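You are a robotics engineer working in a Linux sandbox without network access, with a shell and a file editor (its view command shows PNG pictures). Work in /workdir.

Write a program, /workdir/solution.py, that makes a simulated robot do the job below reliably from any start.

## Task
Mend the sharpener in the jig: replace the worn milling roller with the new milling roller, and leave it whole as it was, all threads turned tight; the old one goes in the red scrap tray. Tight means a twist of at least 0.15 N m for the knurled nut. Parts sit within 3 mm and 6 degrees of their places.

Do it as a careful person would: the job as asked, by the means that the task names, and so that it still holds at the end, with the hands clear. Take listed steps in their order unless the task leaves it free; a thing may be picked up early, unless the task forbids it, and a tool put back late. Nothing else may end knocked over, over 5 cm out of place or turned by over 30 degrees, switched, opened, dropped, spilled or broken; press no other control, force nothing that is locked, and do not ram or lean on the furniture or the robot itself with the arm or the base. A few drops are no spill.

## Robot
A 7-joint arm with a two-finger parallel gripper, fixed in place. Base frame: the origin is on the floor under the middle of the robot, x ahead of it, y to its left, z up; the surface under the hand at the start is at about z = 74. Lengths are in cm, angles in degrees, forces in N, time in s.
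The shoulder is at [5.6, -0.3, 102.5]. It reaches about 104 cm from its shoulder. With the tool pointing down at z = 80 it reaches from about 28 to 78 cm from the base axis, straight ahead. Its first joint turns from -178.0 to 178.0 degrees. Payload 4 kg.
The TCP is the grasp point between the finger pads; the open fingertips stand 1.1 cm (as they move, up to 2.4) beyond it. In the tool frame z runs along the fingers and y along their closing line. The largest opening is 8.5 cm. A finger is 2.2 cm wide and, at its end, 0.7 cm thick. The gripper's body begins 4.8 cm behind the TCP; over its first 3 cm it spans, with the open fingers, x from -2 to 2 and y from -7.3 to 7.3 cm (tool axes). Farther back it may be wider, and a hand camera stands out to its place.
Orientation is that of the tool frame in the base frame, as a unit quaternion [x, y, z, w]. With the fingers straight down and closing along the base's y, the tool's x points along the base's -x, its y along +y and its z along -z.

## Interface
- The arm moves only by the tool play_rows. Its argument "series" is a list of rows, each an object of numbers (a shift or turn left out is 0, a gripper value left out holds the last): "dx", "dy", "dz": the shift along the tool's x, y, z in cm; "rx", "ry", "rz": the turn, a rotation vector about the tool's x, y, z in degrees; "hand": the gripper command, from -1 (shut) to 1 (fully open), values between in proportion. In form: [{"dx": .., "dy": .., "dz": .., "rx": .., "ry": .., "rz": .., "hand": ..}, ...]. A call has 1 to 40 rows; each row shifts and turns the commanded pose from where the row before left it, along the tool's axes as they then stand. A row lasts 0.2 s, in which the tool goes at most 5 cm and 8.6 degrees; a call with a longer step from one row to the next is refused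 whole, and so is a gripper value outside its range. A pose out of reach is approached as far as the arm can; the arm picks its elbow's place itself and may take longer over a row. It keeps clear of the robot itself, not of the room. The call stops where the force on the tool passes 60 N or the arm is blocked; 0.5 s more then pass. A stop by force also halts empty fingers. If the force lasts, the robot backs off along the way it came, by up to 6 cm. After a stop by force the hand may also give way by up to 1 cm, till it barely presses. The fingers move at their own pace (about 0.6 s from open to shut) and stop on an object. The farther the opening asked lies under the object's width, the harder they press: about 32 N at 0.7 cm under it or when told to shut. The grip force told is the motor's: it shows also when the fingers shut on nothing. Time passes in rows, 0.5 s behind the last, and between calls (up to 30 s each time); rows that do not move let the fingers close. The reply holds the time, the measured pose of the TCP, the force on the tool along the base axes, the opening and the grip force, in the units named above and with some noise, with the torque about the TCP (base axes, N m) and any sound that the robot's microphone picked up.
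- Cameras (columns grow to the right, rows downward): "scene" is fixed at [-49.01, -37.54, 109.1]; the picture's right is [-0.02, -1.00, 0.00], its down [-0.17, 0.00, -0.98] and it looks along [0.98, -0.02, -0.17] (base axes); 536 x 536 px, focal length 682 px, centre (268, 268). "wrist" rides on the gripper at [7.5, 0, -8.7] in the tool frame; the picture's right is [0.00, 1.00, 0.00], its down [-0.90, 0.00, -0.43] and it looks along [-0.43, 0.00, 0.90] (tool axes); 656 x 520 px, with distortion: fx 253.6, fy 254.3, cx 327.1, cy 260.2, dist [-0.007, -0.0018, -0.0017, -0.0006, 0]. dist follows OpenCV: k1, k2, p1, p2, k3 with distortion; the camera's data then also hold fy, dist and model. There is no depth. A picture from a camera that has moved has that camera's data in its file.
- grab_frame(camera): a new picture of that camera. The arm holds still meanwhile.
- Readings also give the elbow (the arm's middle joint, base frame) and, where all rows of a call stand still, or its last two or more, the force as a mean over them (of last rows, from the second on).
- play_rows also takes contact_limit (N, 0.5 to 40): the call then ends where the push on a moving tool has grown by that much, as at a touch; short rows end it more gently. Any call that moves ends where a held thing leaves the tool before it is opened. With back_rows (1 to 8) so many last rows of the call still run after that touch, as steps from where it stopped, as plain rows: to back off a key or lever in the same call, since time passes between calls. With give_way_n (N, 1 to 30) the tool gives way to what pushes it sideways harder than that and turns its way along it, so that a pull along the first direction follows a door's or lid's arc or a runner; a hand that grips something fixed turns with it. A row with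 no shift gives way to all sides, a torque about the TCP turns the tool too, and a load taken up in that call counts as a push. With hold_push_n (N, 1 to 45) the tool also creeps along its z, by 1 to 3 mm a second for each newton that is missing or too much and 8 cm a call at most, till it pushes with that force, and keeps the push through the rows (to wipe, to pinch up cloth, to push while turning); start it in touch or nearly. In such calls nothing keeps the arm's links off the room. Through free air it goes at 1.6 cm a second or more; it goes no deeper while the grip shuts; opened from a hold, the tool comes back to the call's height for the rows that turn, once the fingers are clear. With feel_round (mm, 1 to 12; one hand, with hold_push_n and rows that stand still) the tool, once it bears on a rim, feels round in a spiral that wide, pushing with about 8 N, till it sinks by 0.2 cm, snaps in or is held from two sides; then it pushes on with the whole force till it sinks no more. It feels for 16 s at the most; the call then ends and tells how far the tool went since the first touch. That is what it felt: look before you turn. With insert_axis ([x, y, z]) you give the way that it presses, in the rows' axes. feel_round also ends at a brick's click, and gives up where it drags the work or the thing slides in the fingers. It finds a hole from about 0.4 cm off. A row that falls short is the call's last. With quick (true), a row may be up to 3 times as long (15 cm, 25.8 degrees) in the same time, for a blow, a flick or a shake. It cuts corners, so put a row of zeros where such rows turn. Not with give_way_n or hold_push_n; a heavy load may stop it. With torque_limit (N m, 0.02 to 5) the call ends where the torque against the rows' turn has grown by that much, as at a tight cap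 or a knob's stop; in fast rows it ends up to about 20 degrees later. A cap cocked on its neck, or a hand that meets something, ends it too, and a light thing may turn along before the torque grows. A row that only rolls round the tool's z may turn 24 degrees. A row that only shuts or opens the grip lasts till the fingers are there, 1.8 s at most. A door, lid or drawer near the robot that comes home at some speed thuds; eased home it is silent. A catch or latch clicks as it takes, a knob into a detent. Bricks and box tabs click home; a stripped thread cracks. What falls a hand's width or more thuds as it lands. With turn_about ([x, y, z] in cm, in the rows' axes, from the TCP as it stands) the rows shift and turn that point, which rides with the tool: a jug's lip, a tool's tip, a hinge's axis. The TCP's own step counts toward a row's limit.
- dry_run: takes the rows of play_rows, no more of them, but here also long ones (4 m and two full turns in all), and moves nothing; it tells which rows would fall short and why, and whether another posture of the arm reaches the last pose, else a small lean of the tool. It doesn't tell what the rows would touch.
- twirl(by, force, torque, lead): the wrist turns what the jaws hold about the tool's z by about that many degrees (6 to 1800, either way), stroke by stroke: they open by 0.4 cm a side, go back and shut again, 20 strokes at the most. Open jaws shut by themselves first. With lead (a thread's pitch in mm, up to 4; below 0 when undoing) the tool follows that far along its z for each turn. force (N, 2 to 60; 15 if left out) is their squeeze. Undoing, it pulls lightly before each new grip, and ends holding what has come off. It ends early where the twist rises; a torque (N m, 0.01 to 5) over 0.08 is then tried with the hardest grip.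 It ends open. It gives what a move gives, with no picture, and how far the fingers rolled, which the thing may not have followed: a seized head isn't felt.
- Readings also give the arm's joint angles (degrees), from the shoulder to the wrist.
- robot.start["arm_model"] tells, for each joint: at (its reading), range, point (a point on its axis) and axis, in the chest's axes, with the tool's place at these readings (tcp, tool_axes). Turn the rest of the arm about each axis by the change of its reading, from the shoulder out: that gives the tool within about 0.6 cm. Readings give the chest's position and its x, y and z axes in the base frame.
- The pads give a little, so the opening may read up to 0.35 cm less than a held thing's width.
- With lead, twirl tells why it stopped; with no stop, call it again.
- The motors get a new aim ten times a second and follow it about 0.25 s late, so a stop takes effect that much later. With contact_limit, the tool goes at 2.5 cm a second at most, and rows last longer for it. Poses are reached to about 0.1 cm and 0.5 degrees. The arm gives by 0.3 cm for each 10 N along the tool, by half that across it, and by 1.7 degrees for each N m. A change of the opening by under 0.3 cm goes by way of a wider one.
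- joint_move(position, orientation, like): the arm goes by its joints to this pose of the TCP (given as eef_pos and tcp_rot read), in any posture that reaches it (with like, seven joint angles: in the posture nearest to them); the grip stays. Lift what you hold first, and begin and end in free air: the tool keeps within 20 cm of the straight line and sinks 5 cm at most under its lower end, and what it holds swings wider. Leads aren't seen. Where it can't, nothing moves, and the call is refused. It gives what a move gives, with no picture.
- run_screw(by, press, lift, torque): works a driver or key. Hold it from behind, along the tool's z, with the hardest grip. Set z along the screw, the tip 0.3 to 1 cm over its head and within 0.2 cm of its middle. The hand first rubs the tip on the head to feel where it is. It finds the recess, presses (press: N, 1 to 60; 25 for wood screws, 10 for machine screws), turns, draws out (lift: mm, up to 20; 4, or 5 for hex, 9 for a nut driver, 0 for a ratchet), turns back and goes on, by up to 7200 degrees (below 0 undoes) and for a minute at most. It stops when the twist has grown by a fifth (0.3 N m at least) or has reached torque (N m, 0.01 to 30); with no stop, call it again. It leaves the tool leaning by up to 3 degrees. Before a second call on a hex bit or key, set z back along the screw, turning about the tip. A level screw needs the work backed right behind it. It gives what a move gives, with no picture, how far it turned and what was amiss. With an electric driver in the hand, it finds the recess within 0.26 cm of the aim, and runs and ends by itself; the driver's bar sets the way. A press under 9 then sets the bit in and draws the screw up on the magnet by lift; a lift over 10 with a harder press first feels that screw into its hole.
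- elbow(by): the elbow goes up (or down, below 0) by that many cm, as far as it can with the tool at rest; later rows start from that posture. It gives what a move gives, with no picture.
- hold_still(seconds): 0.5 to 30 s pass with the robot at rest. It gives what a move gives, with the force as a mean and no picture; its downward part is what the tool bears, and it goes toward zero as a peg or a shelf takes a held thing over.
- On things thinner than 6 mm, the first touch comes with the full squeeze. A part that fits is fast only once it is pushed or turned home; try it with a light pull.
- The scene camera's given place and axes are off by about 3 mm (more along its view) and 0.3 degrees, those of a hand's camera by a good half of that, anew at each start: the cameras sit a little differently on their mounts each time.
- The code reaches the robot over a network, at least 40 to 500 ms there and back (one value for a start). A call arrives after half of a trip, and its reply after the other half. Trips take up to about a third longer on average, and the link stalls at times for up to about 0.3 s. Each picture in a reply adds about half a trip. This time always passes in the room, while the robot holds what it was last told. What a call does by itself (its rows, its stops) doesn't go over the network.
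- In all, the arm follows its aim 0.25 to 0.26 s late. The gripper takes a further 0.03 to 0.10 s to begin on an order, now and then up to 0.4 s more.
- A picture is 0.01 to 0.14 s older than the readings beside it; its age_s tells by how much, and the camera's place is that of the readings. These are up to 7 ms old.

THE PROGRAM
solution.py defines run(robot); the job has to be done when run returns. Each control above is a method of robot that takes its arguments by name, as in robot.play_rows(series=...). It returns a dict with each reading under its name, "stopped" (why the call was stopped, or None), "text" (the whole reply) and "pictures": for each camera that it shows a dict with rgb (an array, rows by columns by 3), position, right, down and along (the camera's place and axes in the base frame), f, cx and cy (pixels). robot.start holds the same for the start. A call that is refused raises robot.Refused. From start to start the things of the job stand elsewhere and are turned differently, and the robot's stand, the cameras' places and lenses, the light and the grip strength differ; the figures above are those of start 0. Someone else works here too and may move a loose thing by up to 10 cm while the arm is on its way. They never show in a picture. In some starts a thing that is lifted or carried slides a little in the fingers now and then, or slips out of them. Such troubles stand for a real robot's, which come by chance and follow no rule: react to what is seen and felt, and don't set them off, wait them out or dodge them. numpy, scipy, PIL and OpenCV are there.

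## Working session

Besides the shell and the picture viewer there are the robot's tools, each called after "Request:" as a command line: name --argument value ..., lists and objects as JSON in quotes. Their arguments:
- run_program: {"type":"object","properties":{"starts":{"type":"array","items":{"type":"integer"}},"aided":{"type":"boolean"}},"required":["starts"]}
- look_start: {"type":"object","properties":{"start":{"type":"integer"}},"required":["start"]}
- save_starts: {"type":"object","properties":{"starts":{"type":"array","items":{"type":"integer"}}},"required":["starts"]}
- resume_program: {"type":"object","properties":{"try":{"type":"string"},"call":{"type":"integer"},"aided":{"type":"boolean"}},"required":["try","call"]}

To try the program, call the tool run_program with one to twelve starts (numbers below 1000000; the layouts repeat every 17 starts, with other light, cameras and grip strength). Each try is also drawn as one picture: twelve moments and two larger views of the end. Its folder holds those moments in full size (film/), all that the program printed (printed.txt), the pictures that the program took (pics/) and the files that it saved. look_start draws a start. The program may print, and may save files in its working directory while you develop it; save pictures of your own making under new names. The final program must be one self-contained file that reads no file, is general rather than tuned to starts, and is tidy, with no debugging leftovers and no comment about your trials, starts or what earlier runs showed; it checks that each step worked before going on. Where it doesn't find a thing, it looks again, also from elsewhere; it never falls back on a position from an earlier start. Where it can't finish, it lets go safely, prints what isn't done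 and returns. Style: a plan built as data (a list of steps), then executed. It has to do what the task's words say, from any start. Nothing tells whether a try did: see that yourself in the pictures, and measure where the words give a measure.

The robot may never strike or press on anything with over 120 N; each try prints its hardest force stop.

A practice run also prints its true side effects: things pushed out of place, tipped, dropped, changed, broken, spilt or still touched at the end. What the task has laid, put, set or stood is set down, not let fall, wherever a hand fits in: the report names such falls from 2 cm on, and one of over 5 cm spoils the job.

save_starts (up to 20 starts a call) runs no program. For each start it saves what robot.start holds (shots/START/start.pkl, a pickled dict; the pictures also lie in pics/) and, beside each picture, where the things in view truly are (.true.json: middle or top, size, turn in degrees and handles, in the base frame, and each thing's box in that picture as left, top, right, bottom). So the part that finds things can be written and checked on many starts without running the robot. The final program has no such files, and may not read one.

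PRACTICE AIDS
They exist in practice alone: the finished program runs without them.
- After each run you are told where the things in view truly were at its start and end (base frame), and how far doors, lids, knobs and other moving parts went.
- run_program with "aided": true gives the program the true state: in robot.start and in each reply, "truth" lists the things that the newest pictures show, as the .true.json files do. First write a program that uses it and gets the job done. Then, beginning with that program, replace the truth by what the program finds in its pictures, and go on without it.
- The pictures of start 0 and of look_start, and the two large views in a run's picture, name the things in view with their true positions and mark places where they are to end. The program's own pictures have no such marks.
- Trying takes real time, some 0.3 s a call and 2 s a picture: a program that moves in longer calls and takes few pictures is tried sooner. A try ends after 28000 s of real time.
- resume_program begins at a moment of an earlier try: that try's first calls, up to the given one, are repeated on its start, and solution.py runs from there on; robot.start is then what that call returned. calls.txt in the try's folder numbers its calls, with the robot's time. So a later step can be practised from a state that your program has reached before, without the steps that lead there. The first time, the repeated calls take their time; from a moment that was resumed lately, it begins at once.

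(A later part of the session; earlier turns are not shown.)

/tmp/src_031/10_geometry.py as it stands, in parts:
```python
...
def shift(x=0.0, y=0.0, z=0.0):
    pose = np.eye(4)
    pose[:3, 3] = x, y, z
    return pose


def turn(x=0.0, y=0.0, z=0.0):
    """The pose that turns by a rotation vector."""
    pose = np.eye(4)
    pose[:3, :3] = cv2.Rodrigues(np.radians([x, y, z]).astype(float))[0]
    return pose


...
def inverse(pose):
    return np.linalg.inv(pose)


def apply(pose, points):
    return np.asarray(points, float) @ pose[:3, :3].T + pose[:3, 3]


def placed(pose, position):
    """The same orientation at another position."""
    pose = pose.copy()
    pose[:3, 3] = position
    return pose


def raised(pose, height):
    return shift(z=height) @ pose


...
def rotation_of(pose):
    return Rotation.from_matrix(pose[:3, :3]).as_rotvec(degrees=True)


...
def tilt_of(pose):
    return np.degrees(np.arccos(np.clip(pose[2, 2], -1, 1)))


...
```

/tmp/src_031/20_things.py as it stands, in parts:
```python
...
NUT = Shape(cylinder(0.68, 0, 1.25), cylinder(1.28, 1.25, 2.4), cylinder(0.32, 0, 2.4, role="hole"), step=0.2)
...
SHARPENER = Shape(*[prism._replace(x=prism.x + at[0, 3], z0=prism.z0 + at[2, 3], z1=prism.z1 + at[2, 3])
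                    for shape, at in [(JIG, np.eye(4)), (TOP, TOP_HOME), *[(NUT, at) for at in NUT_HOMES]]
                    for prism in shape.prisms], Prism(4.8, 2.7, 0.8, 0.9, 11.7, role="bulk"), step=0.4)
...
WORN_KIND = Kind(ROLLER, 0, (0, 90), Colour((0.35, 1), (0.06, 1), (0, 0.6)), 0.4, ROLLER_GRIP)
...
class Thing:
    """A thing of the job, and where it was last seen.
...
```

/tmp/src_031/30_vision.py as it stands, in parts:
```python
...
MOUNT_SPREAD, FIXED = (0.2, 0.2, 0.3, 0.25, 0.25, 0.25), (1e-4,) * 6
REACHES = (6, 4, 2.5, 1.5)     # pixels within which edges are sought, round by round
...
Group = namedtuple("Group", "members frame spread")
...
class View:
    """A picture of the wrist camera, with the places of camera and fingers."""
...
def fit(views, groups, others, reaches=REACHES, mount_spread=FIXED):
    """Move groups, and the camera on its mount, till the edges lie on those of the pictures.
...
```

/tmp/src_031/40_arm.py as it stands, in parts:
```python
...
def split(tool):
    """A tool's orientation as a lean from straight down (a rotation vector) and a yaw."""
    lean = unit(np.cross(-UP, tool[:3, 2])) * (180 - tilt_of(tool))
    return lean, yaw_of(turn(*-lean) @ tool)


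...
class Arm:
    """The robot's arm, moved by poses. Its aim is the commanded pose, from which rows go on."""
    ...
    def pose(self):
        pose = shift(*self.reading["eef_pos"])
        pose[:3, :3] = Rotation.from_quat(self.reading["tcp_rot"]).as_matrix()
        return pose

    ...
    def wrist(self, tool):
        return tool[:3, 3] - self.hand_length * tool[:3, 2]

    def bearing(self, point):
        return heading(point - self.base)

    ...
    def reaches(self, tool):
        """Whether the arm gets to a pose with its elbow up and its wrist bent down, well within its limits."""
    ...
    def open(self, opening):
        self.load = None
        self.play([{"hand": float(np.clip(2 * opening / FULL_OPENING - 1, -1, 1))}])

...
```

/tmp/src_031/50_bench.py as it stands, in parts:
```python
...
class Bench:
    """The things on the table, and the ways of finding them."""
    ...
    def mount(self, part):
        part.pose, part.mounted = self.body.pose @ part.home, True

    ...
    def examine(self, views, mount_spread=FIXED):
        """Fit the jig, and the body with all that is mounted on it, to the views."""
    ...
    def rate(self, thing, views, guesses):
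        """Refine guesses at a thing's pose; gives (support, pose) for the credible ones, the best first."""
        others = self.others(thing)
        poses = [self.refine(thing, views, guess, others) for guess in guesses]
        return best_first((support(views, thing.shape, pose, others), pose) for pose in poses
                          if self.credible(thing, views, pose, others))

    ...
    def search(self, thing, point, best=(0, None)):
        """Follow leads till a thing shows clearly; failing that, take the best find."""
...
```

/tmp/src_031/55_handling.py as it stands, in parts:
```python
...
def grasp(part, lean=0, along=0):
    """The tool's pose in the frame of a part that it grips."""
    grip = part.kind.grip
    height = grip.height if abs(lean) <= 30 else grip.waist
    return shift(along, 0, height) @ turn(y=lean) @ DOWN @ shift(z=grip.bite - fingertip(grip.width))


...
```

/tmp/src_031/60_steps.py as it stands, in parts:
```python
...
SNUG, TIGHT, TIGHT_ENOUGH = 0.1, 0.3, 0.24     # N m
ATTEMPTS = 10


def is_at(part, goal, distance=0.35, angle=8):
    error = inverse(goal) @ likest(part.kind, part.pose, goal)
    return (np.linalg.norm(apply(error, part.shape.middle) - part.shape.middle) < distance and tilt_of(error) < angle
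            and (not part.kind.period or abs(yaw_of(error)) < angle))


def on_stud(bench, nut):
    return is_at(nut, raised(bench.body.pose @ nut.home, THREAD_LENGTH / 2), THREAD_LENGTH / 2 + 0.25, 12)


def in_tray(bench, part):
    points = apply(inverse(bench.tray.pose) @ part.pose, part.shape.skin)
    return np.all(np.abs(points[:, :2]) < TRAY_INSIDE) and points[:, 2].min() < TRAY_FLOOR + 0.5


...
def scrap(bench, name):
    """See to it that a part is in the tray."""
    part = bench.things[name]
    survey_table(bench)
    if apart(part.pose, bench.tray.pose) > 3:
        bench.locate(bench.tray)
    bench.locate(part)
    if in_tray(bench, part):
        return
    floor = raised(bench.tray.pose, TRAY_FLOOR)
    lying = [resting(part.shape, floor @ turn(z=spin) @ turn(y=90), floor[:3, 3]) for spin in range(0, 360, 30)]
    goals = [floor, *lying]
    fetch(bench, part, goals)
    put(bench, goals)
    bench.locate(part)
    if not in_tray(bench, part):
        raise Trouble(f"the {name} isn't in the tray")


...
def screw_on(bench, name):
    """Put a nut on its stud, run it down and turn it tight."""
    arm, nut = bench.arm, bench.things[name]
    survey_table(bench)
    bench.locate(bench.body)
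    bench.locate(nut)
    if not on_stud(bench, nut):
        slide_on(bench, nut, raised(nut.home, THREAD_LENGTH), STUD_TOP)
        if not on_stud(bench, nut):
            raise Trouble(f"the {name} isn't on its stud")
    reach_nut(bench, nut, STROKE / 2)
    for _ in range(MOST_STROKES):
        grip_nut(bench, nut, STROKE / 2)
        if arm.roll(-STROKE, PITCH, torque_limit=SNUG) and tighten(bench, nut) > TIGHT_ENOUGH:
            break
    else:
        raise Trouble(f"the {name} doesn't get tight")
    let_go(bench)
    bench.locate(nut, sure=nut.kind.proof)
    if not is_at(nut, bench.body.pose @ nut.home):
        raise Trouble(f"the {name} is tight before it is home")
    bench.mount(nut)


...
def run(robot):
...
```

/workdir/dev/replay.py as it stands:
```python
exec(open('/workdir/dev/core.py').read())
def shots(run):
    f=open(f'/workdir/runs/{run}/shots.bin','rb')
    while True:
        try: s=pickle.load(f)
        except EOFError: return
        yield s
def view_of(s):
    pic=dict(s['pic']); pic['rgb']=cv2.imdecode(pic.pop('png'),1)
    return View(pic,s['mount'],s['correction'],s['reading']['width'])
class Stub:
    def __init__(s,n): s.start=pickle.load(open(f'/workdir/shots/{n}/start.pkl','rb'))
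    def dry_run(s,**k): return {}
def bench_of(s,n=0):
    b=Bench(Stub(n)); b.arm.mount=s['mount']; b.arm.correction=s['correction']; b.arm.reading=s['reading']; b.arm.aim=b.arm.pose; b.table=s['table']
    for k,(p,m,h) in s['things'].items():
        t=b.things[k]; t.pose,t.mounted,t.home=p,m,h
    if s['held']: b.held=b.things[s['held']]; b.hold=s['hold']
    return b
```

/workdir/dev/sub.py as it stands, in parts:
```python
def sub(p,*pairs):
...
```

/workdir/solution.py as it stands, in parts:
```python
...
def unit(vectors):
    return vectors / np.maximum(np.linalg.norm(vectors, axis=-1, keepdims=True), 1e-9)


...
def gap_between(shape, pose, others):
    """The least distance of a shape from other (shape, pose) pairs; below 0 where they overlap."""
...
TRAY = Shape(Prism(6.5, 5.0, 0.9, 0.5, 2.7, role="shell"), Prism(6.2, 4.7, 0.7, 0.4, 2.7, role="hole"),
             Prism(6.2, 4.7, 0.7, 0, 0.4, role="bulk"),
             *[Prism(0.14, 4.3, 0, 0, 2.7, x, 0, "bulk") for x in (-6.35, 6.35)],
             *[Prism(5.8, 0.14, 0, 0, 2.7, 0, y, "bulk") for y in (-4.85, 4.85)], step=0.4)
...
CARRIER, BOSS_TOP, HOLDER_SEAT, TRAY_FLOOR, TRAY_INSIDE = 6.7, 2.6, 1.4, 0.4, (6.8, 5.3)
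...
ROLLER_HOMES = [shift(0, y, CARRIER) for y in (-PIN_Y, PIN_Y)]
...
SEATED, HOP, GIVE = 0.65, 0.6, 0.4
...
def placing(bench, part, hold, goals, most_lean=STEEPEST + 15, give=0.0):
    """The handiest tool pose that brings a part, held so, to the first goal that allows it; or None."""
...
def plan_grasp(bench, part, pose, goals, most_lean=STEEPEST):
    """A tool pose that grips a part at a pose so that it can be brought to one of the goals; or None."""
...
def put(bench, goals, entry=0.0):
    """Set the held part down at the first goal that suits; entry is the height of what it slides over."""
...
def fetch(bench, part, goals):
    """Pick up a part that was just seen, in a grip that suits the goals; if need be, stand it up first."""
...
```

View /workdir/runs/031_start42/film.png

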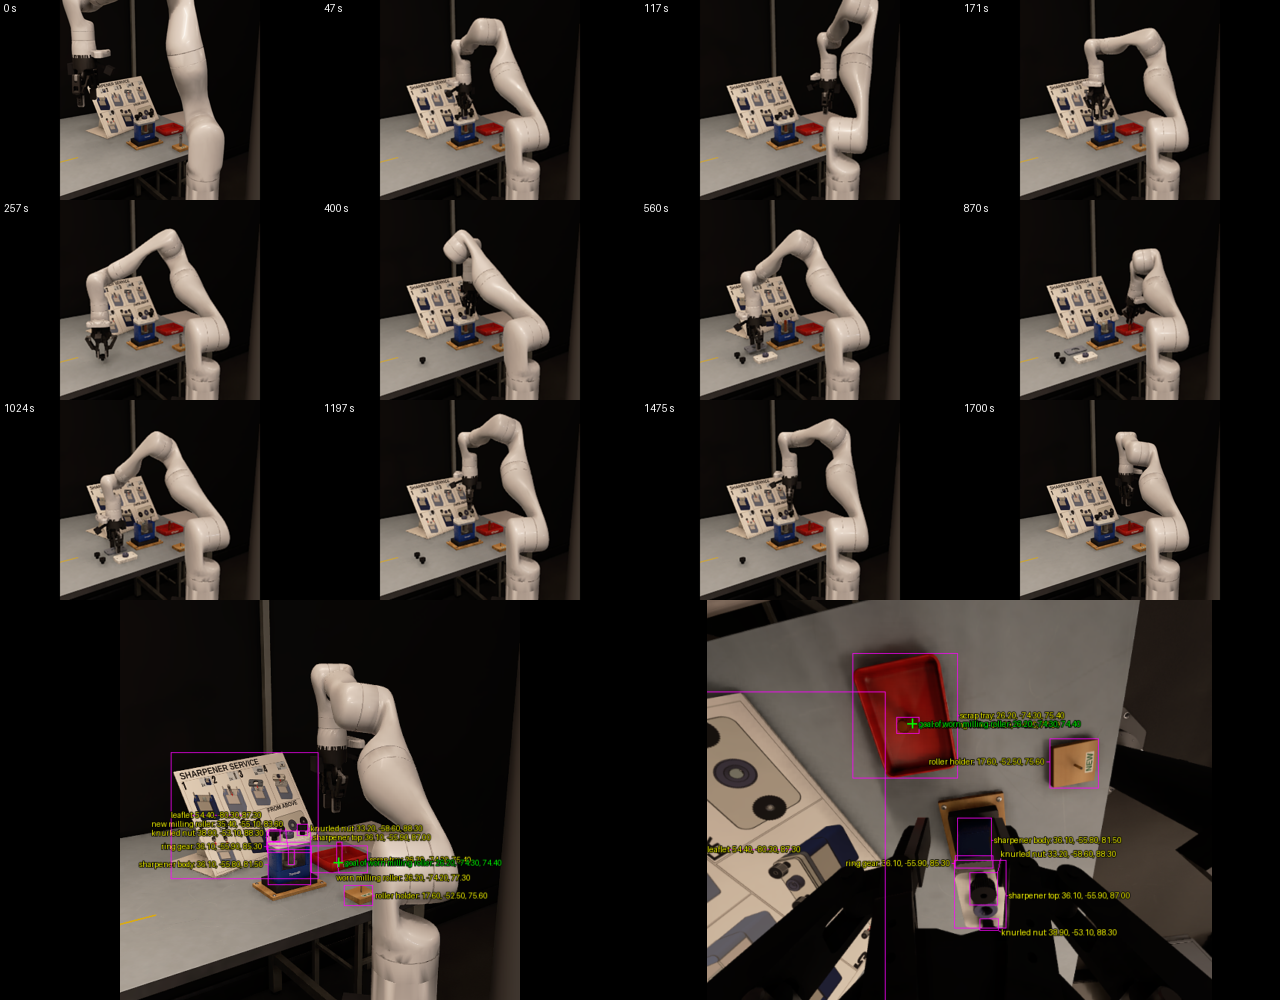

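```bash
cd /workdir; python - <<'E'
import glob,json,numpy as np
fs=sorted(glob.glob('runs/031_start42/pics/*_wrist.json'))
L=[l.split() for l in open('runs/031_start42/calls.txt')]
grabs=[(int(l[0]),float(l[1])) for l in L if 'grab_frame' in l]
out=[]
for (n,t),f in list(zip(grabs[::-1],fs[::-1]))[::-1]:
    d=json.load(open(f)); p=np.round(d['position']).astype(int)
    if 250<n<640: out.append('%d(%ds)%s'%(n,t,p))
print(' '.join(out))
E
```

```text
252(598s)[ 29 -68 103] 254(603s)[ 21 -70 103] 256(608s)[ 33 -59 103] 258(614s)[ 41 -55 103] 270(652s)[ 19 -67  89] 276(677s)[ 24 -39  89] 287(692s)[ 35 -38 115] 289(694s)[ 21 -70 103] 291(699s)[ 29 -68 103] 293(706s)[ 38 -40 103] 295(710s)[ 30 -45 103] 300(727s)[ 33 -32  90] 309(757s)[ 29 -64  89] 315(784s)[ 32 -27  89] 325(798s)[ 41 -32 115] 327(801s)[ 29 -68 103] 329(806s)[ 21 -70 103] 331(813s)[ 29 -41 103] 333(818s)[ 36 -36 103] 338(833s)[ 22 -35  90] 347(862s)[ 19 -67  89] 359(879s)[ 21 -70 103] 361(884s)[ 29 -68 103] 363(888s)[ 29 -68 103] 365(893s)[ 21 -71 103] 367(896s)[ 35 -38 115] 369(900s)[ 33 -59 103] 371(904s)[ 41 -55 103] 373(906s)[ 22 -53 103] 375(911s)[ 14 -55 103] 377(912s)[ 14 -55 103] 379(917s)[ 22 -53 103] 384(936s)[ 11 -50  94] 392(956s)[ 28 -53 102] 406(981s)[ 32 -58 103] 408(986s)[ 40 -54 103] 410(989s)[ 41 -32 115] 412(993s)[ 41 -55 103] 414(998s)[ 33 -59 103] 416(1000s)[ 45 -48 103] 418(1005s)[ 52 -43 103] 423(1017s)[ 53 -39  88] 432(1039s)[ 41 -50 101] 448(1074s)[ 41 -55 103] 450(1078s)[ 33 -59 103] 452(1081s)[ 35 -38 115] 454(1085s)[ 33 -59 103] 456(1090s)[ 41 -55 103] 458(1093s)[ 45 -36 103] 460(1097s)[ 38 -41 103] 465(1112s)[ 46 -32  88] 472(1134s)[ 42 -51 101] 494(1182s)[ 41 -55 103] 496(1187s)[ 33 -59 103] 498(1189s)[ 35 -38 115] 500(1192s)[ 33 -59 103] 502(1196s)[ 41 -55 103] 504(1199s)[ 57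 -33 103] 506(1204s)[ 52 -40 103] 512(1220s)[ 52 -29  90] 523(1249s)[ 35 -51 102] 537(1269s)[ 38 -58 103] 539(1273s)[ 30 -62 103] 597(1405s)[ 38 -58 103] 599(1410s)[ 30 -62 103] 601(1412s)[ 35 -38 115] 603(1415s)[ 33 -59 103] 605(1420s)[ 41 -55 103] 607(1422s)[ 38 -58 103] 609(1426s)[ 30 -62 103] 627(1460s)[ 38 -58 103] 629(1465s)[ 30 -62 103] 631(1468s)[ 35 -38 115] 633(1470s)[ 33 -59 103] 635(1475s)[ 41 -55 103] 637(1478s)[ 52 -29 103] 639(1483s)[ 47 -36 103]
```

```bash
cd /workdir; python - <<'E'
import glob,cv2,numpy as np,json
fs=sorted(glob.glob('runs/031_start42/pics/*_wrist.png'))
grabs=[int(l.split()[0]) for l in open('runs/031_start42/calls.txt') if 'grab_frame' in l]
m=dict(zip(grabs[::-1],fs[::-1]))
ims=[]
for n in [270,276,300,309,315,338,347,597,599,607,627,629]:
    im=cv2.imread(m[n]); im=im[240:420,237:417] if n<400 else im[130:310,237:417]
    im=cv2.resize(np.clip(im.astype(float)*1.6,0,255).astype(np.uint8),(320,320),interpolation=cv2.INTER_CUBIC)
    cv2.putText(im,str(n),(4,18),0,0.6,(0,255,255),2); ims.append(im)
cv2.imwrite('/tmp/m42.png',np.vstack([np.hstack(ims[i:i+4]) for i in range(0,12,4)]))
E
sed -n '258,358p' runs/031_start42/calls.txt | awk '{printf "%s:%s:%s ", $1,$2,substr($4,1,4)} END{print ""}'; sed -n '575,630p' runs/031_start42/calls.txt | awk '{printf "%s:%s:%s ", $1,$2,substr($4,1,4)} END{print ""}'
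```

```text
258:614.2:grab 259:616.8:dry_ 260:623.6:play 261:624.9:play 262:627.4:play 263:629.7:play 264:630.5:play 265:631.6:play 266:632.9:play 267:636.4:play 268:637.6:play 269:652.0:play 270:652.1:grab 271:653.9:play 272:655.4:play 273:656.6:play 274:675.8:play 275:677.5:play 276:677.7:grab 277:679.2:play 278:680.1:play 279:681.0:play 280:682.2:play 281:684.3:play 282:685.8:play 283:686.9:play 284:689.1:play 285:690.4:play 286:691.9:play 287:692.1:grab 288:694.7:play 289:694.9:grab 290:699.4:play 291:699.5:grab 292:705.8:play 293:706.0:grab 294:710.4:play 295:710.5:grab 296:712.9:dry_ 297:720.4:play 298:721.3:play 299:727.3:play 300:727.5:grab 301:730.0:play 302:730.9:play 303:732.1:play 304:733.4:play 305:735.9:play 306:737.2:play 307:756.1:play 308:757.2:play 309:757.4:grab 310:759.2:play 311:760.7:play 312:762.0:play 313:781.3:play 314:784.2:play 315:784.4:grab 316:785.9:play 317:786.8:play 318:788.1:play 319:790.2:play 320:791.7:play 321:792.8:play 322:795.1:play 323:796.3:play 324:798.0:play 325:798.2:grab 326:801.8:play 327:801.9:grab 328:806.5:play 329:806.6:grab 330:813.1:play 331:813.2:grab 332:818.4:play 333:818.6:grab 334:820.3:dry_ 335:826.5:play 336:827.4:play 337:833.3:play 338:833.5:grab 339:836.0:play 340:836.9:play 341:838.0:play 342:839.3:play 343:841.8:play 344:843.0:play 345:860.5:play 346:862.1:play 347:862.2:grab 348:863.9:play 349:864.8:play 350:865.7:play 351:866.6:play 352:867.8:play 353:870.3:play 354:871.8:play 355:872.9:play 356:875.3:play 357:876.5:play 358:879.6:play 
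575:1373.2:play 576:1374.2:play 577:1379.5:play 578:1380.3:play 579:1381.4:play 580:1384.8:play 581:1385.9:play 582:1388.9:play 583:1390.0:play 584:1391.0:play 585:1392.1:play 586:1393.2:play 587:1394.2:play 588:1395.3:play 589:1396.4:play 590:1397.5:play 591:1398.7:play 592:1399.7:play 593:1400.8:play 594:1403.1:play 595:1403.9:play 596:1405.4:play 597:1405.6:grab 598:1410.0:play 599:1410.1:grab 600:1412.8:play 601:1412.9:grab 602:1415.3:play 603:1415.5:grab 604:1419.9:play 605:1420.0:grab 606:1422.1:play 607:1422.3:grab 608:1426.7:play 609:1426.8:grab 610:1439.9:play 611:1441.5:play 612:1443.8:play 613:1444.8:play 614:1445.7:play 615:1446.6:play 616:1447.7:play 617:1448.6:play 618:1449.7:play 619:1450.6:play 620:1451.7:play 621:1452.7:play 622:1453.8:play 623:1454.9:play 624:1457.2:play 625:1458.0:play 626:1460.6:play 627:1460.8:grab 628:1465.2:play 629:1465.3:grab 630:1467.8:play 
```

View /tmp/m42.png

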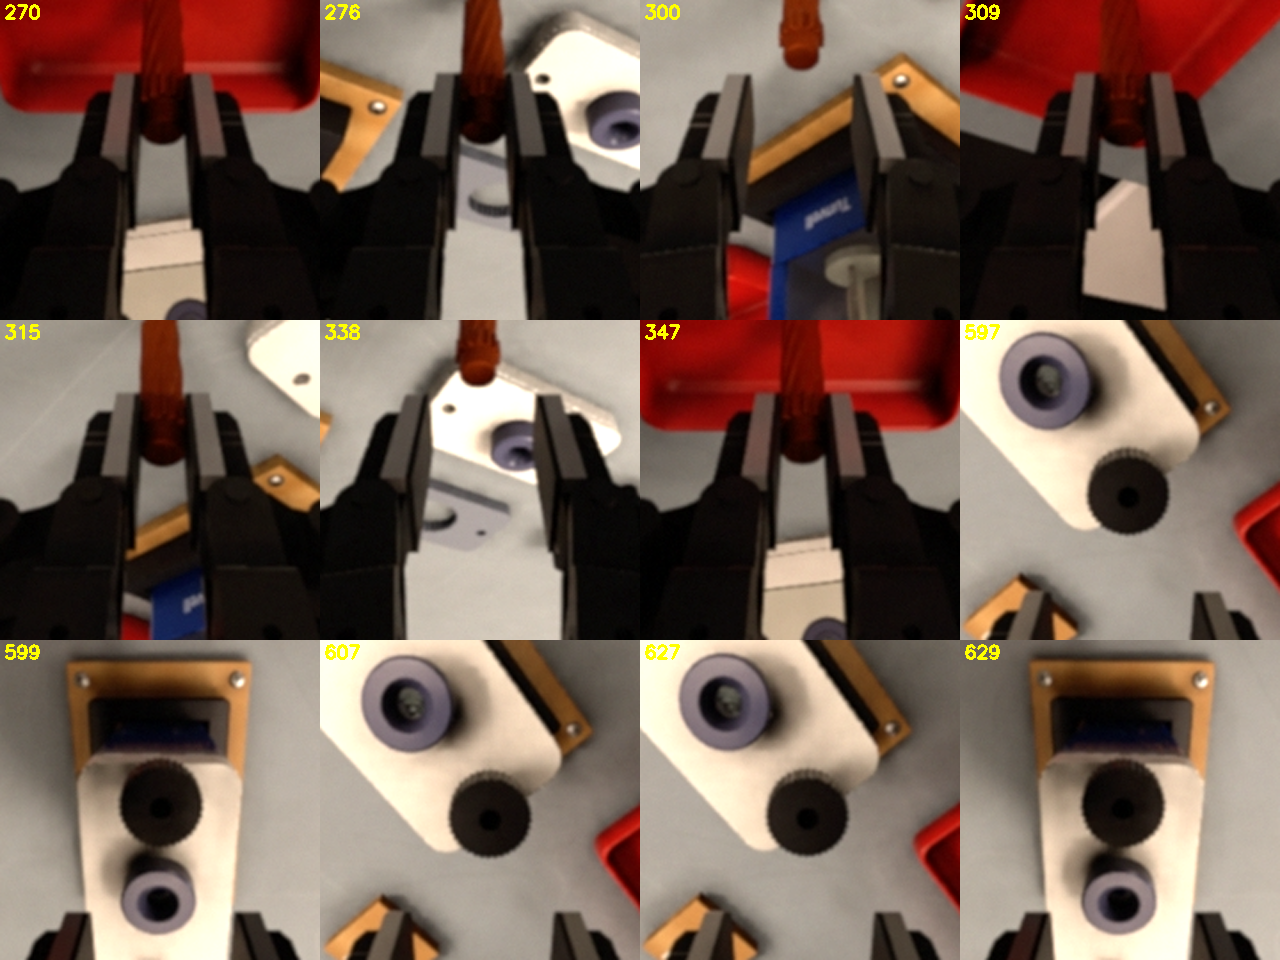

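```bash
cd /workdir; cat dev/t20.py | head -50; cat dev/core.py | head -20
```

```text
exec(open('/workdir/dev/replay.py').read())
import os,sys
def desc(b,tool): return None if tool is None else (round(180-tilt_of(tool)),round(b.arm.twist(tool)))
for n in map(int,sys.argv[1:]):
    run=[r for r in (f'020_start{n}',f'019_start{n}',f'017_start{n}',f'015_start{n}',f'014_start{n}',f'013_start{n}') if os.path.exists(f'/workdir/runs/{r}/shots.bin')]
    if not run: print(n,'none'); continue
    s=None
    for x in shots(run[0]):
        if x['cam']=='wrist' and x['reading']['eef_pos'][2]>104 and x['things']['new roller'][0] is not None: s=x; break
    v=view_of(s); b=bench_of(s,n); b.overview=v
    t0=time.time(); out=[]
    for name in ('first nut','second nut','top','ring gear'):
        p=b.things[name]; g=free_spots(b,p); tool=plan_grasp(b,p,p.pose,g)
        out.append('%s %d %s %s'%(name[:4],len(g),apply(inverse(b.jig.pose),g[0][:3,3])[:2].round() if g else None,desc(b,tool)))
        if g: p.pose=g[0]; p.mounted=False
    w=b.things['worn roller']
    for home in ROLLER_HOMES:
        w.pose=b.body.pose@home
        floor = raised(b.tray.pose, TRAY_FLOOR)
        goals = [floor] + [resting(w.shape, floor @ turn(z=spin) @ turn(y=90), floor[:3, 3]) for spin in range(0, 360, 30)]
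        t=plan_grasp(b,w,w.pose,goals,30); out.append('worn %s->%s'%(desc(b,t),None if t is None else desc(b,placing(b,w,inverse(t)@w.pose,goals))))
    w.pose=floor
    for name,home in (('new roller',ROLLER_HOMES[0]),('ring gear',RING_HOME),('top',TOP_HOME),('second nut',NUT_HOMES[1]),('first nut',NUT_HOMES[0])):
        p=b.things[name]; t=plan_grasp(b,p,p.pose,[b.body.pose@raised(home,0.6*(p.kind is NUT_KIND))],30); out.append('%s %s'%(name[:4],desc(b,t))); p.pose=b.body.pose@home
    print(n,' | '.join(out),'r %.0f'%np.linalg.norm((b.jig.pose[:3,3]-b.arm.base)[:2]),'%.1f'%(time.time()-t0),flush=True)
import glob,pickle,sys,time
exec(compile(''.join(open(f).read() for f in sorted(glob.glob('/workdir/src/[0-9]*.py'))),'core','exec'))
np.set_printoptions(suppress=True,precision=2,linewidth=200)
def tool_of(p,R):
    T=np.eye(4); T[:3,:3]=R; T[:3,3]=p; return T
def start_mount(n):
    s=pickle.load(open(f'/workdir/shots/{n}/start.pkl','rb'))
    return inverse(tool_of(s['eef_pos'],Rotation.from_quat(s['tcp_rot']).as_matrix()))@camera_pose(s['pictures']['wrist'])
def draw(view,items,others=(),centre=None,half=110,s=3,text='',hand=False):
    c=np.array([328,290]) if centre is None else view.project(np.array(centre)[None])[0].astype(int)
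    c=np.clip(c,half,view.size-half); l,t=c-half
    im=cv2.resize(view.picture['rgb'][t:t+2*half,l:l+2*half,::-1],None,fx=s,fy=s,interpolation=cv2.INTER_CUBIC)
    im=(255*(im/255.)**0.7).astype(np.uint8)
    def dot(u,col):
        u=(u-[l,t]+0.5)*s-0.5; cv2.circle(im,(int(u[0]*16),int(u[1]*16)),14,col,-1,cv2.LINE_AA,4)
    items=list(items)
    for i,(sh,P) in enumerate(items):
        p,n=view.edges(sh,P,without(items,i)+list(others)); o=view.match(p,n,1.5)
        for u,k in zip(view.project(p),o): dot(u,(0,255,0) if abs(k)<1 else (0,0,255))
    if hand:
```

Request:
save_starts --starts '[42,33,50,47]'

```text
shots/42: start.pkl, pics/000_scene.true.json, pics/000_wrist.true.json
shots/33: start.pkl, pics/000_scene.true.json, pics/000_wrist.true.json
shots/50: start.pkl, pics/000_scene.true.json, pics/000_wrist.true.json
shots/47: start.pkl, pics/000_scene.true.json, pics/000_wrist.true.json
```

```bash
cd /workdir; cat > dev/t25.py <<'E'
exec(open('/workdir/dev/core.py').read())
import json
class R:
    def __init__(s,n): s.start=pickle.load(open(f'/workdir/shots/{n}/start.pkl','rb'))
def truth(n):
    for f in ('scene','wrist'):
        d=json.load(open(f'/workdir/shots/{n}/pics/000_{f}.true.json'))
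        for t in (d if isinstance(d,list) else d.get('things',d)):
            if t['name']=='sharpener top': return np.array(t['centre'])
for n in list(range(17))+[42,33,50,47]:
    a=Arm(R(n)); c=truth(n); tray=np.r_[c[:2]+[-9.9,-18.4],74.4]
    part=Thing('w',WORN_KIND); tool=placed(turn(z=a.bearing(tray)+135),tray)@grasp(part)
    def far(t): return np.linalg.norm(a.wrist(t)-a.shoulder)/(a.upper_arm+a.forearm)
    up=raised(tool,94-tool[2,3])
    tips=[k for k in range(-12,13) if any(a.reaches(t) and a.reaches(raised(t,94-t[2,3])) for t in [placed(turn(z=a.bearing(tray)+tw),tray)@grasp(part,k) for tw in range(-150,151,15)])]
    print(n,tray[:2],'r %.1f'%np.linalg.norm((tray-a.base)[:2]),'far %.3f %.3f'%(far(tool),far(up)),a.reaches(tool),a.reaches(up),'leans ok',tips if len(tips)<25 else 'all')
E
python dev/t25.py
```

```text
0 [ 29.7 -56.6] r 61.3 far 0.843 0.887 True True leans ok all
1 [ 33.2 -60.1] r 66.0 far 0.900 0.941 True True leans ok all
2 [ 33.2 -67.2] r 72.5 far 0.997 1.034 False False leans ok [-12, -11, -10, -9, -8, -7, 8, 9, 10, 11, 12]
3 [ 22.6 -63.6] r 65.7 far 0.904 0.945 True True leans ok all
4 [ 29.7 -70.7] r 74.6 far 1.026 1.063 False False leans ok [-12, -11, 12]
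5 [ 33.2 -60.1] r 66.0 far 0.905 0.946 True True leans ok all
6 [ 40.3 -67.2] r 75.4 far 1.039 1.074 False False leans ok [-12]
7 [ 40.3 -67.2] r 75.5 far 1.033 1.069 False False leans ok [-12]
8 [ 26.2 -74.3] r 77.0 far 1.058 1.093 False False leans ok []
9 [ 29.7 -70.7] r 74.6 far 1.026 1.063 False False leans ok [-12, -11, 12]
10 [ 33.2 -67.2] r 72.5 far 0.990 1.028 False False leans ok [-12, -11, -10, -9, -8, -7, -6, 7, 8, 9, 10, 11, 12]
11 [ 29.7 -63.7] r 68.0 far 0.932 0.972 True True leans ok all
12 [ 26.2 -74.3] r 77.0 far 1.059 1.094 False False leans ok []
13 [ 36.8 -70.7] r 77.1 far 1.051 1.086 False False leans ok []
14 [ 40.3 -60.1] r 69.2 far 0.947 0.986 True False leans ok [-12, -11, -10, -9, -8, -7, -6, -5, -4, -3, -2, -1, 1, 2, 3, 4, 5, 6, 7, 8, 9, 10, 11, 12]
15 [ 26.2 -74.3] r 77.0 far 1.055 1.090 False False leans ok []
16 [ 33.2 -74.3] r 79.1 far 1.078 1.113 False False leans ok []
42 [ 26.2 -74.3] r 77.0 far 1.048 1.084 False False leans ok []
33 [ 33.2 -74.3] r 79.1 far 1.082 1.116 False False leans ok []
50 [ 33.2 -74.3] r 79.2 far 1.084 1.118 False False leans ok []
47 [ 36.8 -70.7] r 77.1 far 1.052 1.087 False False leans ok []
```

```bash
cd /workdir; cat > dev/t26.py <<'E'
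exec(open('/workdir/dev/t25.py').read().split("for n in list")[0])
for n in (42,12,15,47,33,4,6):
    a=Arm(R(n)); c=truth(n); tray=np.r_[c[:2]+[-9.9,-18.4],74.4]; part=Thing('w',WORN_KIND)
    ok=[k for k in np.arange(0,31,0.5) if any(a.reaches(t) and a.reaches(raised(t,94-t[2,3])) for t in [placed(turn(z=a.bearing(tray)+tw),tray)@grasp(part,s*k) for tw in range(-150,151,5) for s in (1,-1)])]
    print(n,'least lean that reaches',ok[0])
E
python dev/t26.py
cat > dev/t27.py <<'E'
exec(open('/workdir/dev/t25.py').read().split("for n in list")[0])
import os
def load(run):
    fs=sorted(glob.glob(f'/workdir/runs/{run}/pics/*_wrist.png'))
    grabs=[int(l.split()[0]) for l in open(f'/workdir/runs/{run}/calls.txt') if 'grab_frame' in l]
    return dict(list(zip(grabs[::-1],fs[::-1]))[::-1])
def view(b,f,opening):
    p=json.load(open(f[:-3]+'json')); p['rgb']=cv2.imread(f)[:,:,::-1].copy()
    return View(p,b.arm.mount,b.arm.correction,opening)
def bench_for(run):
    n=int(run.split('start')[1]); b=Bench(R(n)); m=load(run); ns=list(m)
    c=truth(n); pose=shift(c[0],c[1],74)@turn(z=-135)
    if pose[:3,1]@(c-b.arm.base)<0: pose=pose@turn(z=180)
    vs=[view(b,m[k],8.5) for k in ns[2:7]]
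    (mo,),b.arm.correction=fit(vs,[Group([(SHARPENER,pose)],pose,(0.03,0.03,1e-3,1e-3,1e-3,0.3))],[],(12,9,*REACHES),MOUNT_SPREAD)
    b.jig.pose=b.body.pose=mo@pose
    for t in b.things.values():
        if t.home is not None: b.mount(t)
    b.examine(vs,MOUNT_SPREAD)
    return b,m
if __name__=='__main__':
    b,m=bench_for('031_start42'); print('corr',b.arm.correction[:3,3],rotation_of(b.arm.correction))
    b.things['first nut'].pose=None; b.things['first nut'].mounted=False
    nut=b.things['second nut']; nut.mounted=False
    b.examine([view(b,m[k],4) for k in (500,502)])
    for pair in ((537,539),(597,599),(607,609),(627,629)):
        vs=[view(b,m[k],4) for k in pair]; home=b.body.pose@nut.home
        for dz in (0,0.3,0.6,0.8):
            r=b.rate(nut,vs,[raised(home,dz)])
            for s,p in r:
                nut.pose=p; print(pair,dz,'%.2f'%s,apply(inverse(home)@p,NUT.middle)-NUT.middle,'tilt %.1f'%tilt_of(p),is_at(nut,home))
E
python dev/t27.py
```

```text
42 least lean that reaches 13.0
12 least lean that reaches 14.5
15 least lean that reaches 14.0
47 least lean that reaches 13.5
33 least lean that reaches 17.5
4 least lean that reaches 10.5
6 least lean that reaches 12.0
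corr [-0.03  0.12  0.14] [-0.16  0.01  0.03]
(537, 539) 0 0.63 [ 0.15 -0.12  0.62] tilt 5.9 False
(537, 539) 0.3 0.62 [ 0.13 -0.04  0.71] tilt 3.6 False
(537, 539) 0.6 0.61 [ 0.14 -0.08  0.7 ] tilt 4.1 False
(537, 539) 0.8 0.64 [ 0.01 -0.05  0.66] tilt 4.1 False
(597, 599) 0 0.70 [-0.04 -0.1  -0.02] tilt 8.7 False
(597, 599) 0.3 0.69 [-0.03 -0.1  -0.01] tilt 8.0 True
(597, 599) 0.6 0.69 [-0.04 -0.09  0.  ] tilt 7.9 True
(597, 599) 0.8 0.70 [-0.04 -0.09  0.  ] tilt 8.1 False
(607, 609) 0 0.69 [-0.05 -0.07 -0.01] tilt 7.5 True
(607, 609) 0.3 0.69 [-0.05 -0.08 -0.01] tilt 7.5 True
(607, 609) 0.6 0.70 [-0.05 -0.08 -0.01] tilt 7.7 True
(607, 609) 0.8 0.70 [-0.05 -0.07 -0.  ] tilt 7.4 True
(627, 629) 0 0.72 [-0.02 -0.08 -0.04] tilt 7.2 True
(627, 629) 0.3 0.73 [-0.01 -0.07 -0.05] tilt 6.9 True
(627, 629) 0.6 0.72 [-0.01 -0.07 -0.04] tilt 6.8 True
(627, 629) 0.8 0.71 [-0.01 -0.08 -0.04] tilt 6.9 True
```

```bash
cd /workdir; python - <<'E'
import glob,re,numpy as np,collections
np.set_printoptions(suppress=True,precision=2,linewidth=200)
D=collections.defaultdict(list); G=collections.defaultdict(list); S=collections.defaultdict(list); P=collections.defaultdict(list)
for f in sorted(glob.glob('runs/02[0126]_start*/log.txt')):
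    for l in open(f):
        m=re.search(r'recognise (.*?) (\d\.\d\d) \[(.*?)\] t([\d.]+)',l)
        if m:
            name,s,p,t=m[1],float(m[2]),np.array(m[3].split(),float),float(m[4]); name='nut' if 'nut' in name else name
            z=p[2]-74
            home={'nut':13.1,'top':11.7,'ring gear':10.9,'new roller':6.7}.get(name)
            if home and abs(z-home)<1.0 and t<25: D[name+(' loose' if name=='nut' and z-home>0.3 else '')].append((s,z-home,t))
            elif abs(z)<0.05 and t<1 and '021' in f: D[name+' table'].append((s,z,t))
            elif '021' in f and t<5: D[name+' else'].append((s,z,t))
        m=re.search(r'grip (.*?) moved \[(.*?)\] tip ([\d.]+) support ([\d.]+)',l)
        if m and '021' in f: G['nut' if 'nut' in m[1] else m[1]].append((float(m[3]),float(m[4])))
for k,v in sorted(D.items()):
    v=np.array(v); print('%-20s n%3d'%(k,len(v)),'score',np.percentile(v[:,0],[0,10,50]),'dz',np.percentile(v[:,1],[0,10,50,90,100]),'tilt',np.percentile(v[:,2],[50,90,100]))
for k,v in G.items(): v=np.array(v); print(k,len(v),'tip',np.percentile(v[:,0],[50,90,100]),'support',np.percentile(v[:,1],[0,50]))
E
```

```text
new roller           n 24 score [0.46 0.56 0.65] dz [-0.02 -0.01  0.    0.01  0.35] tilt [ 0.  0. 17.]
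new roller else      n 12 score [0.61 0.62 0.7 ] dz [1.39 1.39 1.4  1.41 1.43] tilt [0. 0. 0.]
nut                  n 25 score [0.66 0.67 0.85] dz [-0.25 -0.04  0.02  0.04  0.12] tilt [1.4  5.44 7.2 ]
nut loose            n 45 score [0.6  0.7  0.86] dz [0.32 0.58 0.62 0.67 0.69] tilt [1.1  4.18 6.6 ]
nut table            n 50 score [0.68 0.82 0.89] dz [-0.01 -0.01  0.    0.01  0.03] tilt [0. 0. 0.]
ring gear            n 27 score [0.28 0.72 0.83] dz [-0.11 -0.01  0.02  0.06  0.51] tilt [ 0.5   8.88 21.  ]
ring gear else       n  1 score [0.26 0.26 0.26] dz [0.39 0.39 0.39 0.39 0.39] tilt [4.9 4.9 4.9]
ring gear table      n 31 score [0.74 0.76 0.82] dz [-0.01 -0.01  0.    0.03  0.03] tilt [0. 0. 0.]
roller holder table  n 24 score [0.85 0.88 0.91] dz [-0.01 -0.01  0.    0.01  0.03] tilt [0. 0. 0.]
scrap tray table     n 52 score [0.39 0.59 0.73] dz [-0.01 -0.01  0.    0.01  0.03] tilt [0. 0. 0.]
top                  n 25 score [0.41 0.83 0.88] dz [-0.92 -0.04  0.    0.05  0.07] tilt [ 0.8   1.06 20.9 ]
top table            n 27 score [0.85 0.88 0.95] dz [-0.01 -0.01  0.    0.01  0.03] tilt [0. 0. 0.]
worn roller else     n  2 score [0.87 0.87 0.88] dz [0.76 0.76 0.77 0.77 0.77] tilt [0.75 0.79 0.8 ]
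worn roller table    n 22 score [0.57 0.65 0.71] dz [-0.01 -0.01  0.    0.01  0.03] tilt [0. 0. 0.]
nut 48 tip [0.2 0.3 3.9] support [0.45 0.64]
ring gear 24 tip [0.2 0.3 0.5] support [0.61 0.76]
worn roller 12 tip [0.4  0.59 1.5 ] support [0.61 0.7 ]
new roller 12 tip [0.1  0.19 1.1 ] support [0.52 0.66]
top 23 tip [0.2 0.3 0.4] support [0.73 0.8 ]
```

```bash
cd /workdir; python - <<'E'
exec(open('/workdir/dev/sub.py').read())
sub('60_steps.py',
("ATTEMPTS = 10\n","NUT_TILT = 20                                  # a dark, round nut shows its tilt poorly\nTRAY_LEEWAY = 2.5\nATTEMPTS = 10\n"),
("THREAD_LENGTH / 2 + 0.25, 12)","THREAD_LENGTH / 2 + 0.25, NUT_TILT)"),
("    if not is_at(nut, bench.body.pose @ nut.home):","    if not is_at(nut, bench.body.pose @ nut.home, angle=NUT_TILT):"),
("""    goals = [floor, *lying]
    fetch(bench, part, goals)
    put(bench, goals)
""","""    nearer = shift(*TRAY_LEEWAY * unit((bench.arm.base - floor[:3, 3]) * [1, 1, 0])) @ floor
    fetch(bench, part, [floor, *lying])
    put(bench, [floor, nearer, *lying])
"""))
E
cat > dev/t28.py <<'E'
exec(open('/workdir/dev/t25.py').read().split("for n in list")[0])
for n in (42,12,15,47,33,4):
    b=Bench(R(n)); b.arm.can_pass=lambda *g: True
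    c=truth(n); pose=shift(c[0],c[1],74)@turn(z=-135)
    if pose[:3,1]@(c-b.arm.base)<0: pose=pose@turn(z=180)
    b.jig.pose=b.body.pose=pose; b.tray.pose=shift(c[0]-9.9,c[1]-18.4,74)@turn(z=-135)
    w=b.things['worn roller']; w.pose=min((pose@h for h in ROLLER_HOMES),key=lambda p:p[0,3])
    floor=raised(b.tray.pose,TRAY_FLOOR); nearer = shift(*TRAY_LEEWAY * unit((b.arm.base - floor[:3, 3]) * [1, 1, 0])) @ floor
    t=plan_grasp(b,w,w.pose,[floor],30); hold=inverse(t)@w.pose; out=[]
    for goals in ([floor],[floor,nearer]):
        out.append([k for k in range(-8,9) if placing(b,w,turn(y=k)@hold,goals,give=GIVE) is None])
    w.pose=nearer
    print(n,'lean %.0f'%(180-tilt_of(t)),'tips that fail: before',out[0],'now',out[1],'nearer spot in tray',in_tray(b,w),'gap %.1f'%gap_between(w.shape,raised(nearer,1),[(TRAY,b.tray.pose)]))
E
python dev/t28.py; dev/build.sh final; awk 'length>120' solution.py; rm -rf /tmp/src_032; cp -r src /tmp/src_032; cp solution.py /tmp/solution_032.py; diff /tmp/solution_031.py solution.py
```

```text
42 lean 15 tips that fail: before [3, 4, 5, 6, 7, 8] now [7, 8] nearer spot in tray True gap 1.0
12 lean 15 tips that fail: before [1, 2, 3, 4, 5, 6, 7, 8] now [6, 7, 8] nearer spot in tray True gap 1.0
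15 lean 15 tips that fail: before [2, 3, 4, 5, 6, 7, 8] now [6, 7, 8] nearer spot in tray True gap 1.0
47 lean 15 tips that fail: before [-8, -7, -6, -5, -4, -3, -2, -1] now [-8, -7, -6] nearer spot in tray True gap 1.0
33 lean 30 tips that fail: before [] now [] nearer spot in tray True gap 1.0
4 lean 15 tips that fail: before [6, 7, 8] now [] nearer spot in tray True gap 1.0
1625 solution.py
1355a1356,1357
> NUT_TILT = 20                                  # a dark, round nut shows its tilt poorly
> TRAY_LEEWAY = 2.5
1366c1368
<     return is_at(nut, raised(bench.body.pose @ nut.home, THREAD_LENGTH / 2), THREAD_LENGTH / 2 + 0.25, 12)
---
>     return is_at(nut, raised(bench.body.pose @ nut.home, THREAD_LENGTH / 2), THREAD_LENGTH / 2 + 0.25, NUT_TILT)
1533,1535c1535,1537
<     goals = [floor, *lying]
<     fetch(bench, part, goals)
<     put(bench, goals)
---
>     nearer = shift(*TRAY_LEEWAY * unit((bench.arm.base - floor[:3, 3]) * [1, 1, 0])) @ floor
>     fetch(bench, part, [floor, *lying])
>     put(bench, [floor, nearer, *lying])
1580c1582
<     if not is_at(nut, bench.body.pose @ nut.home):
---
>     if not is_at(nut, bench.body.pose @ nut.home, angle=NUT_TILT):
```

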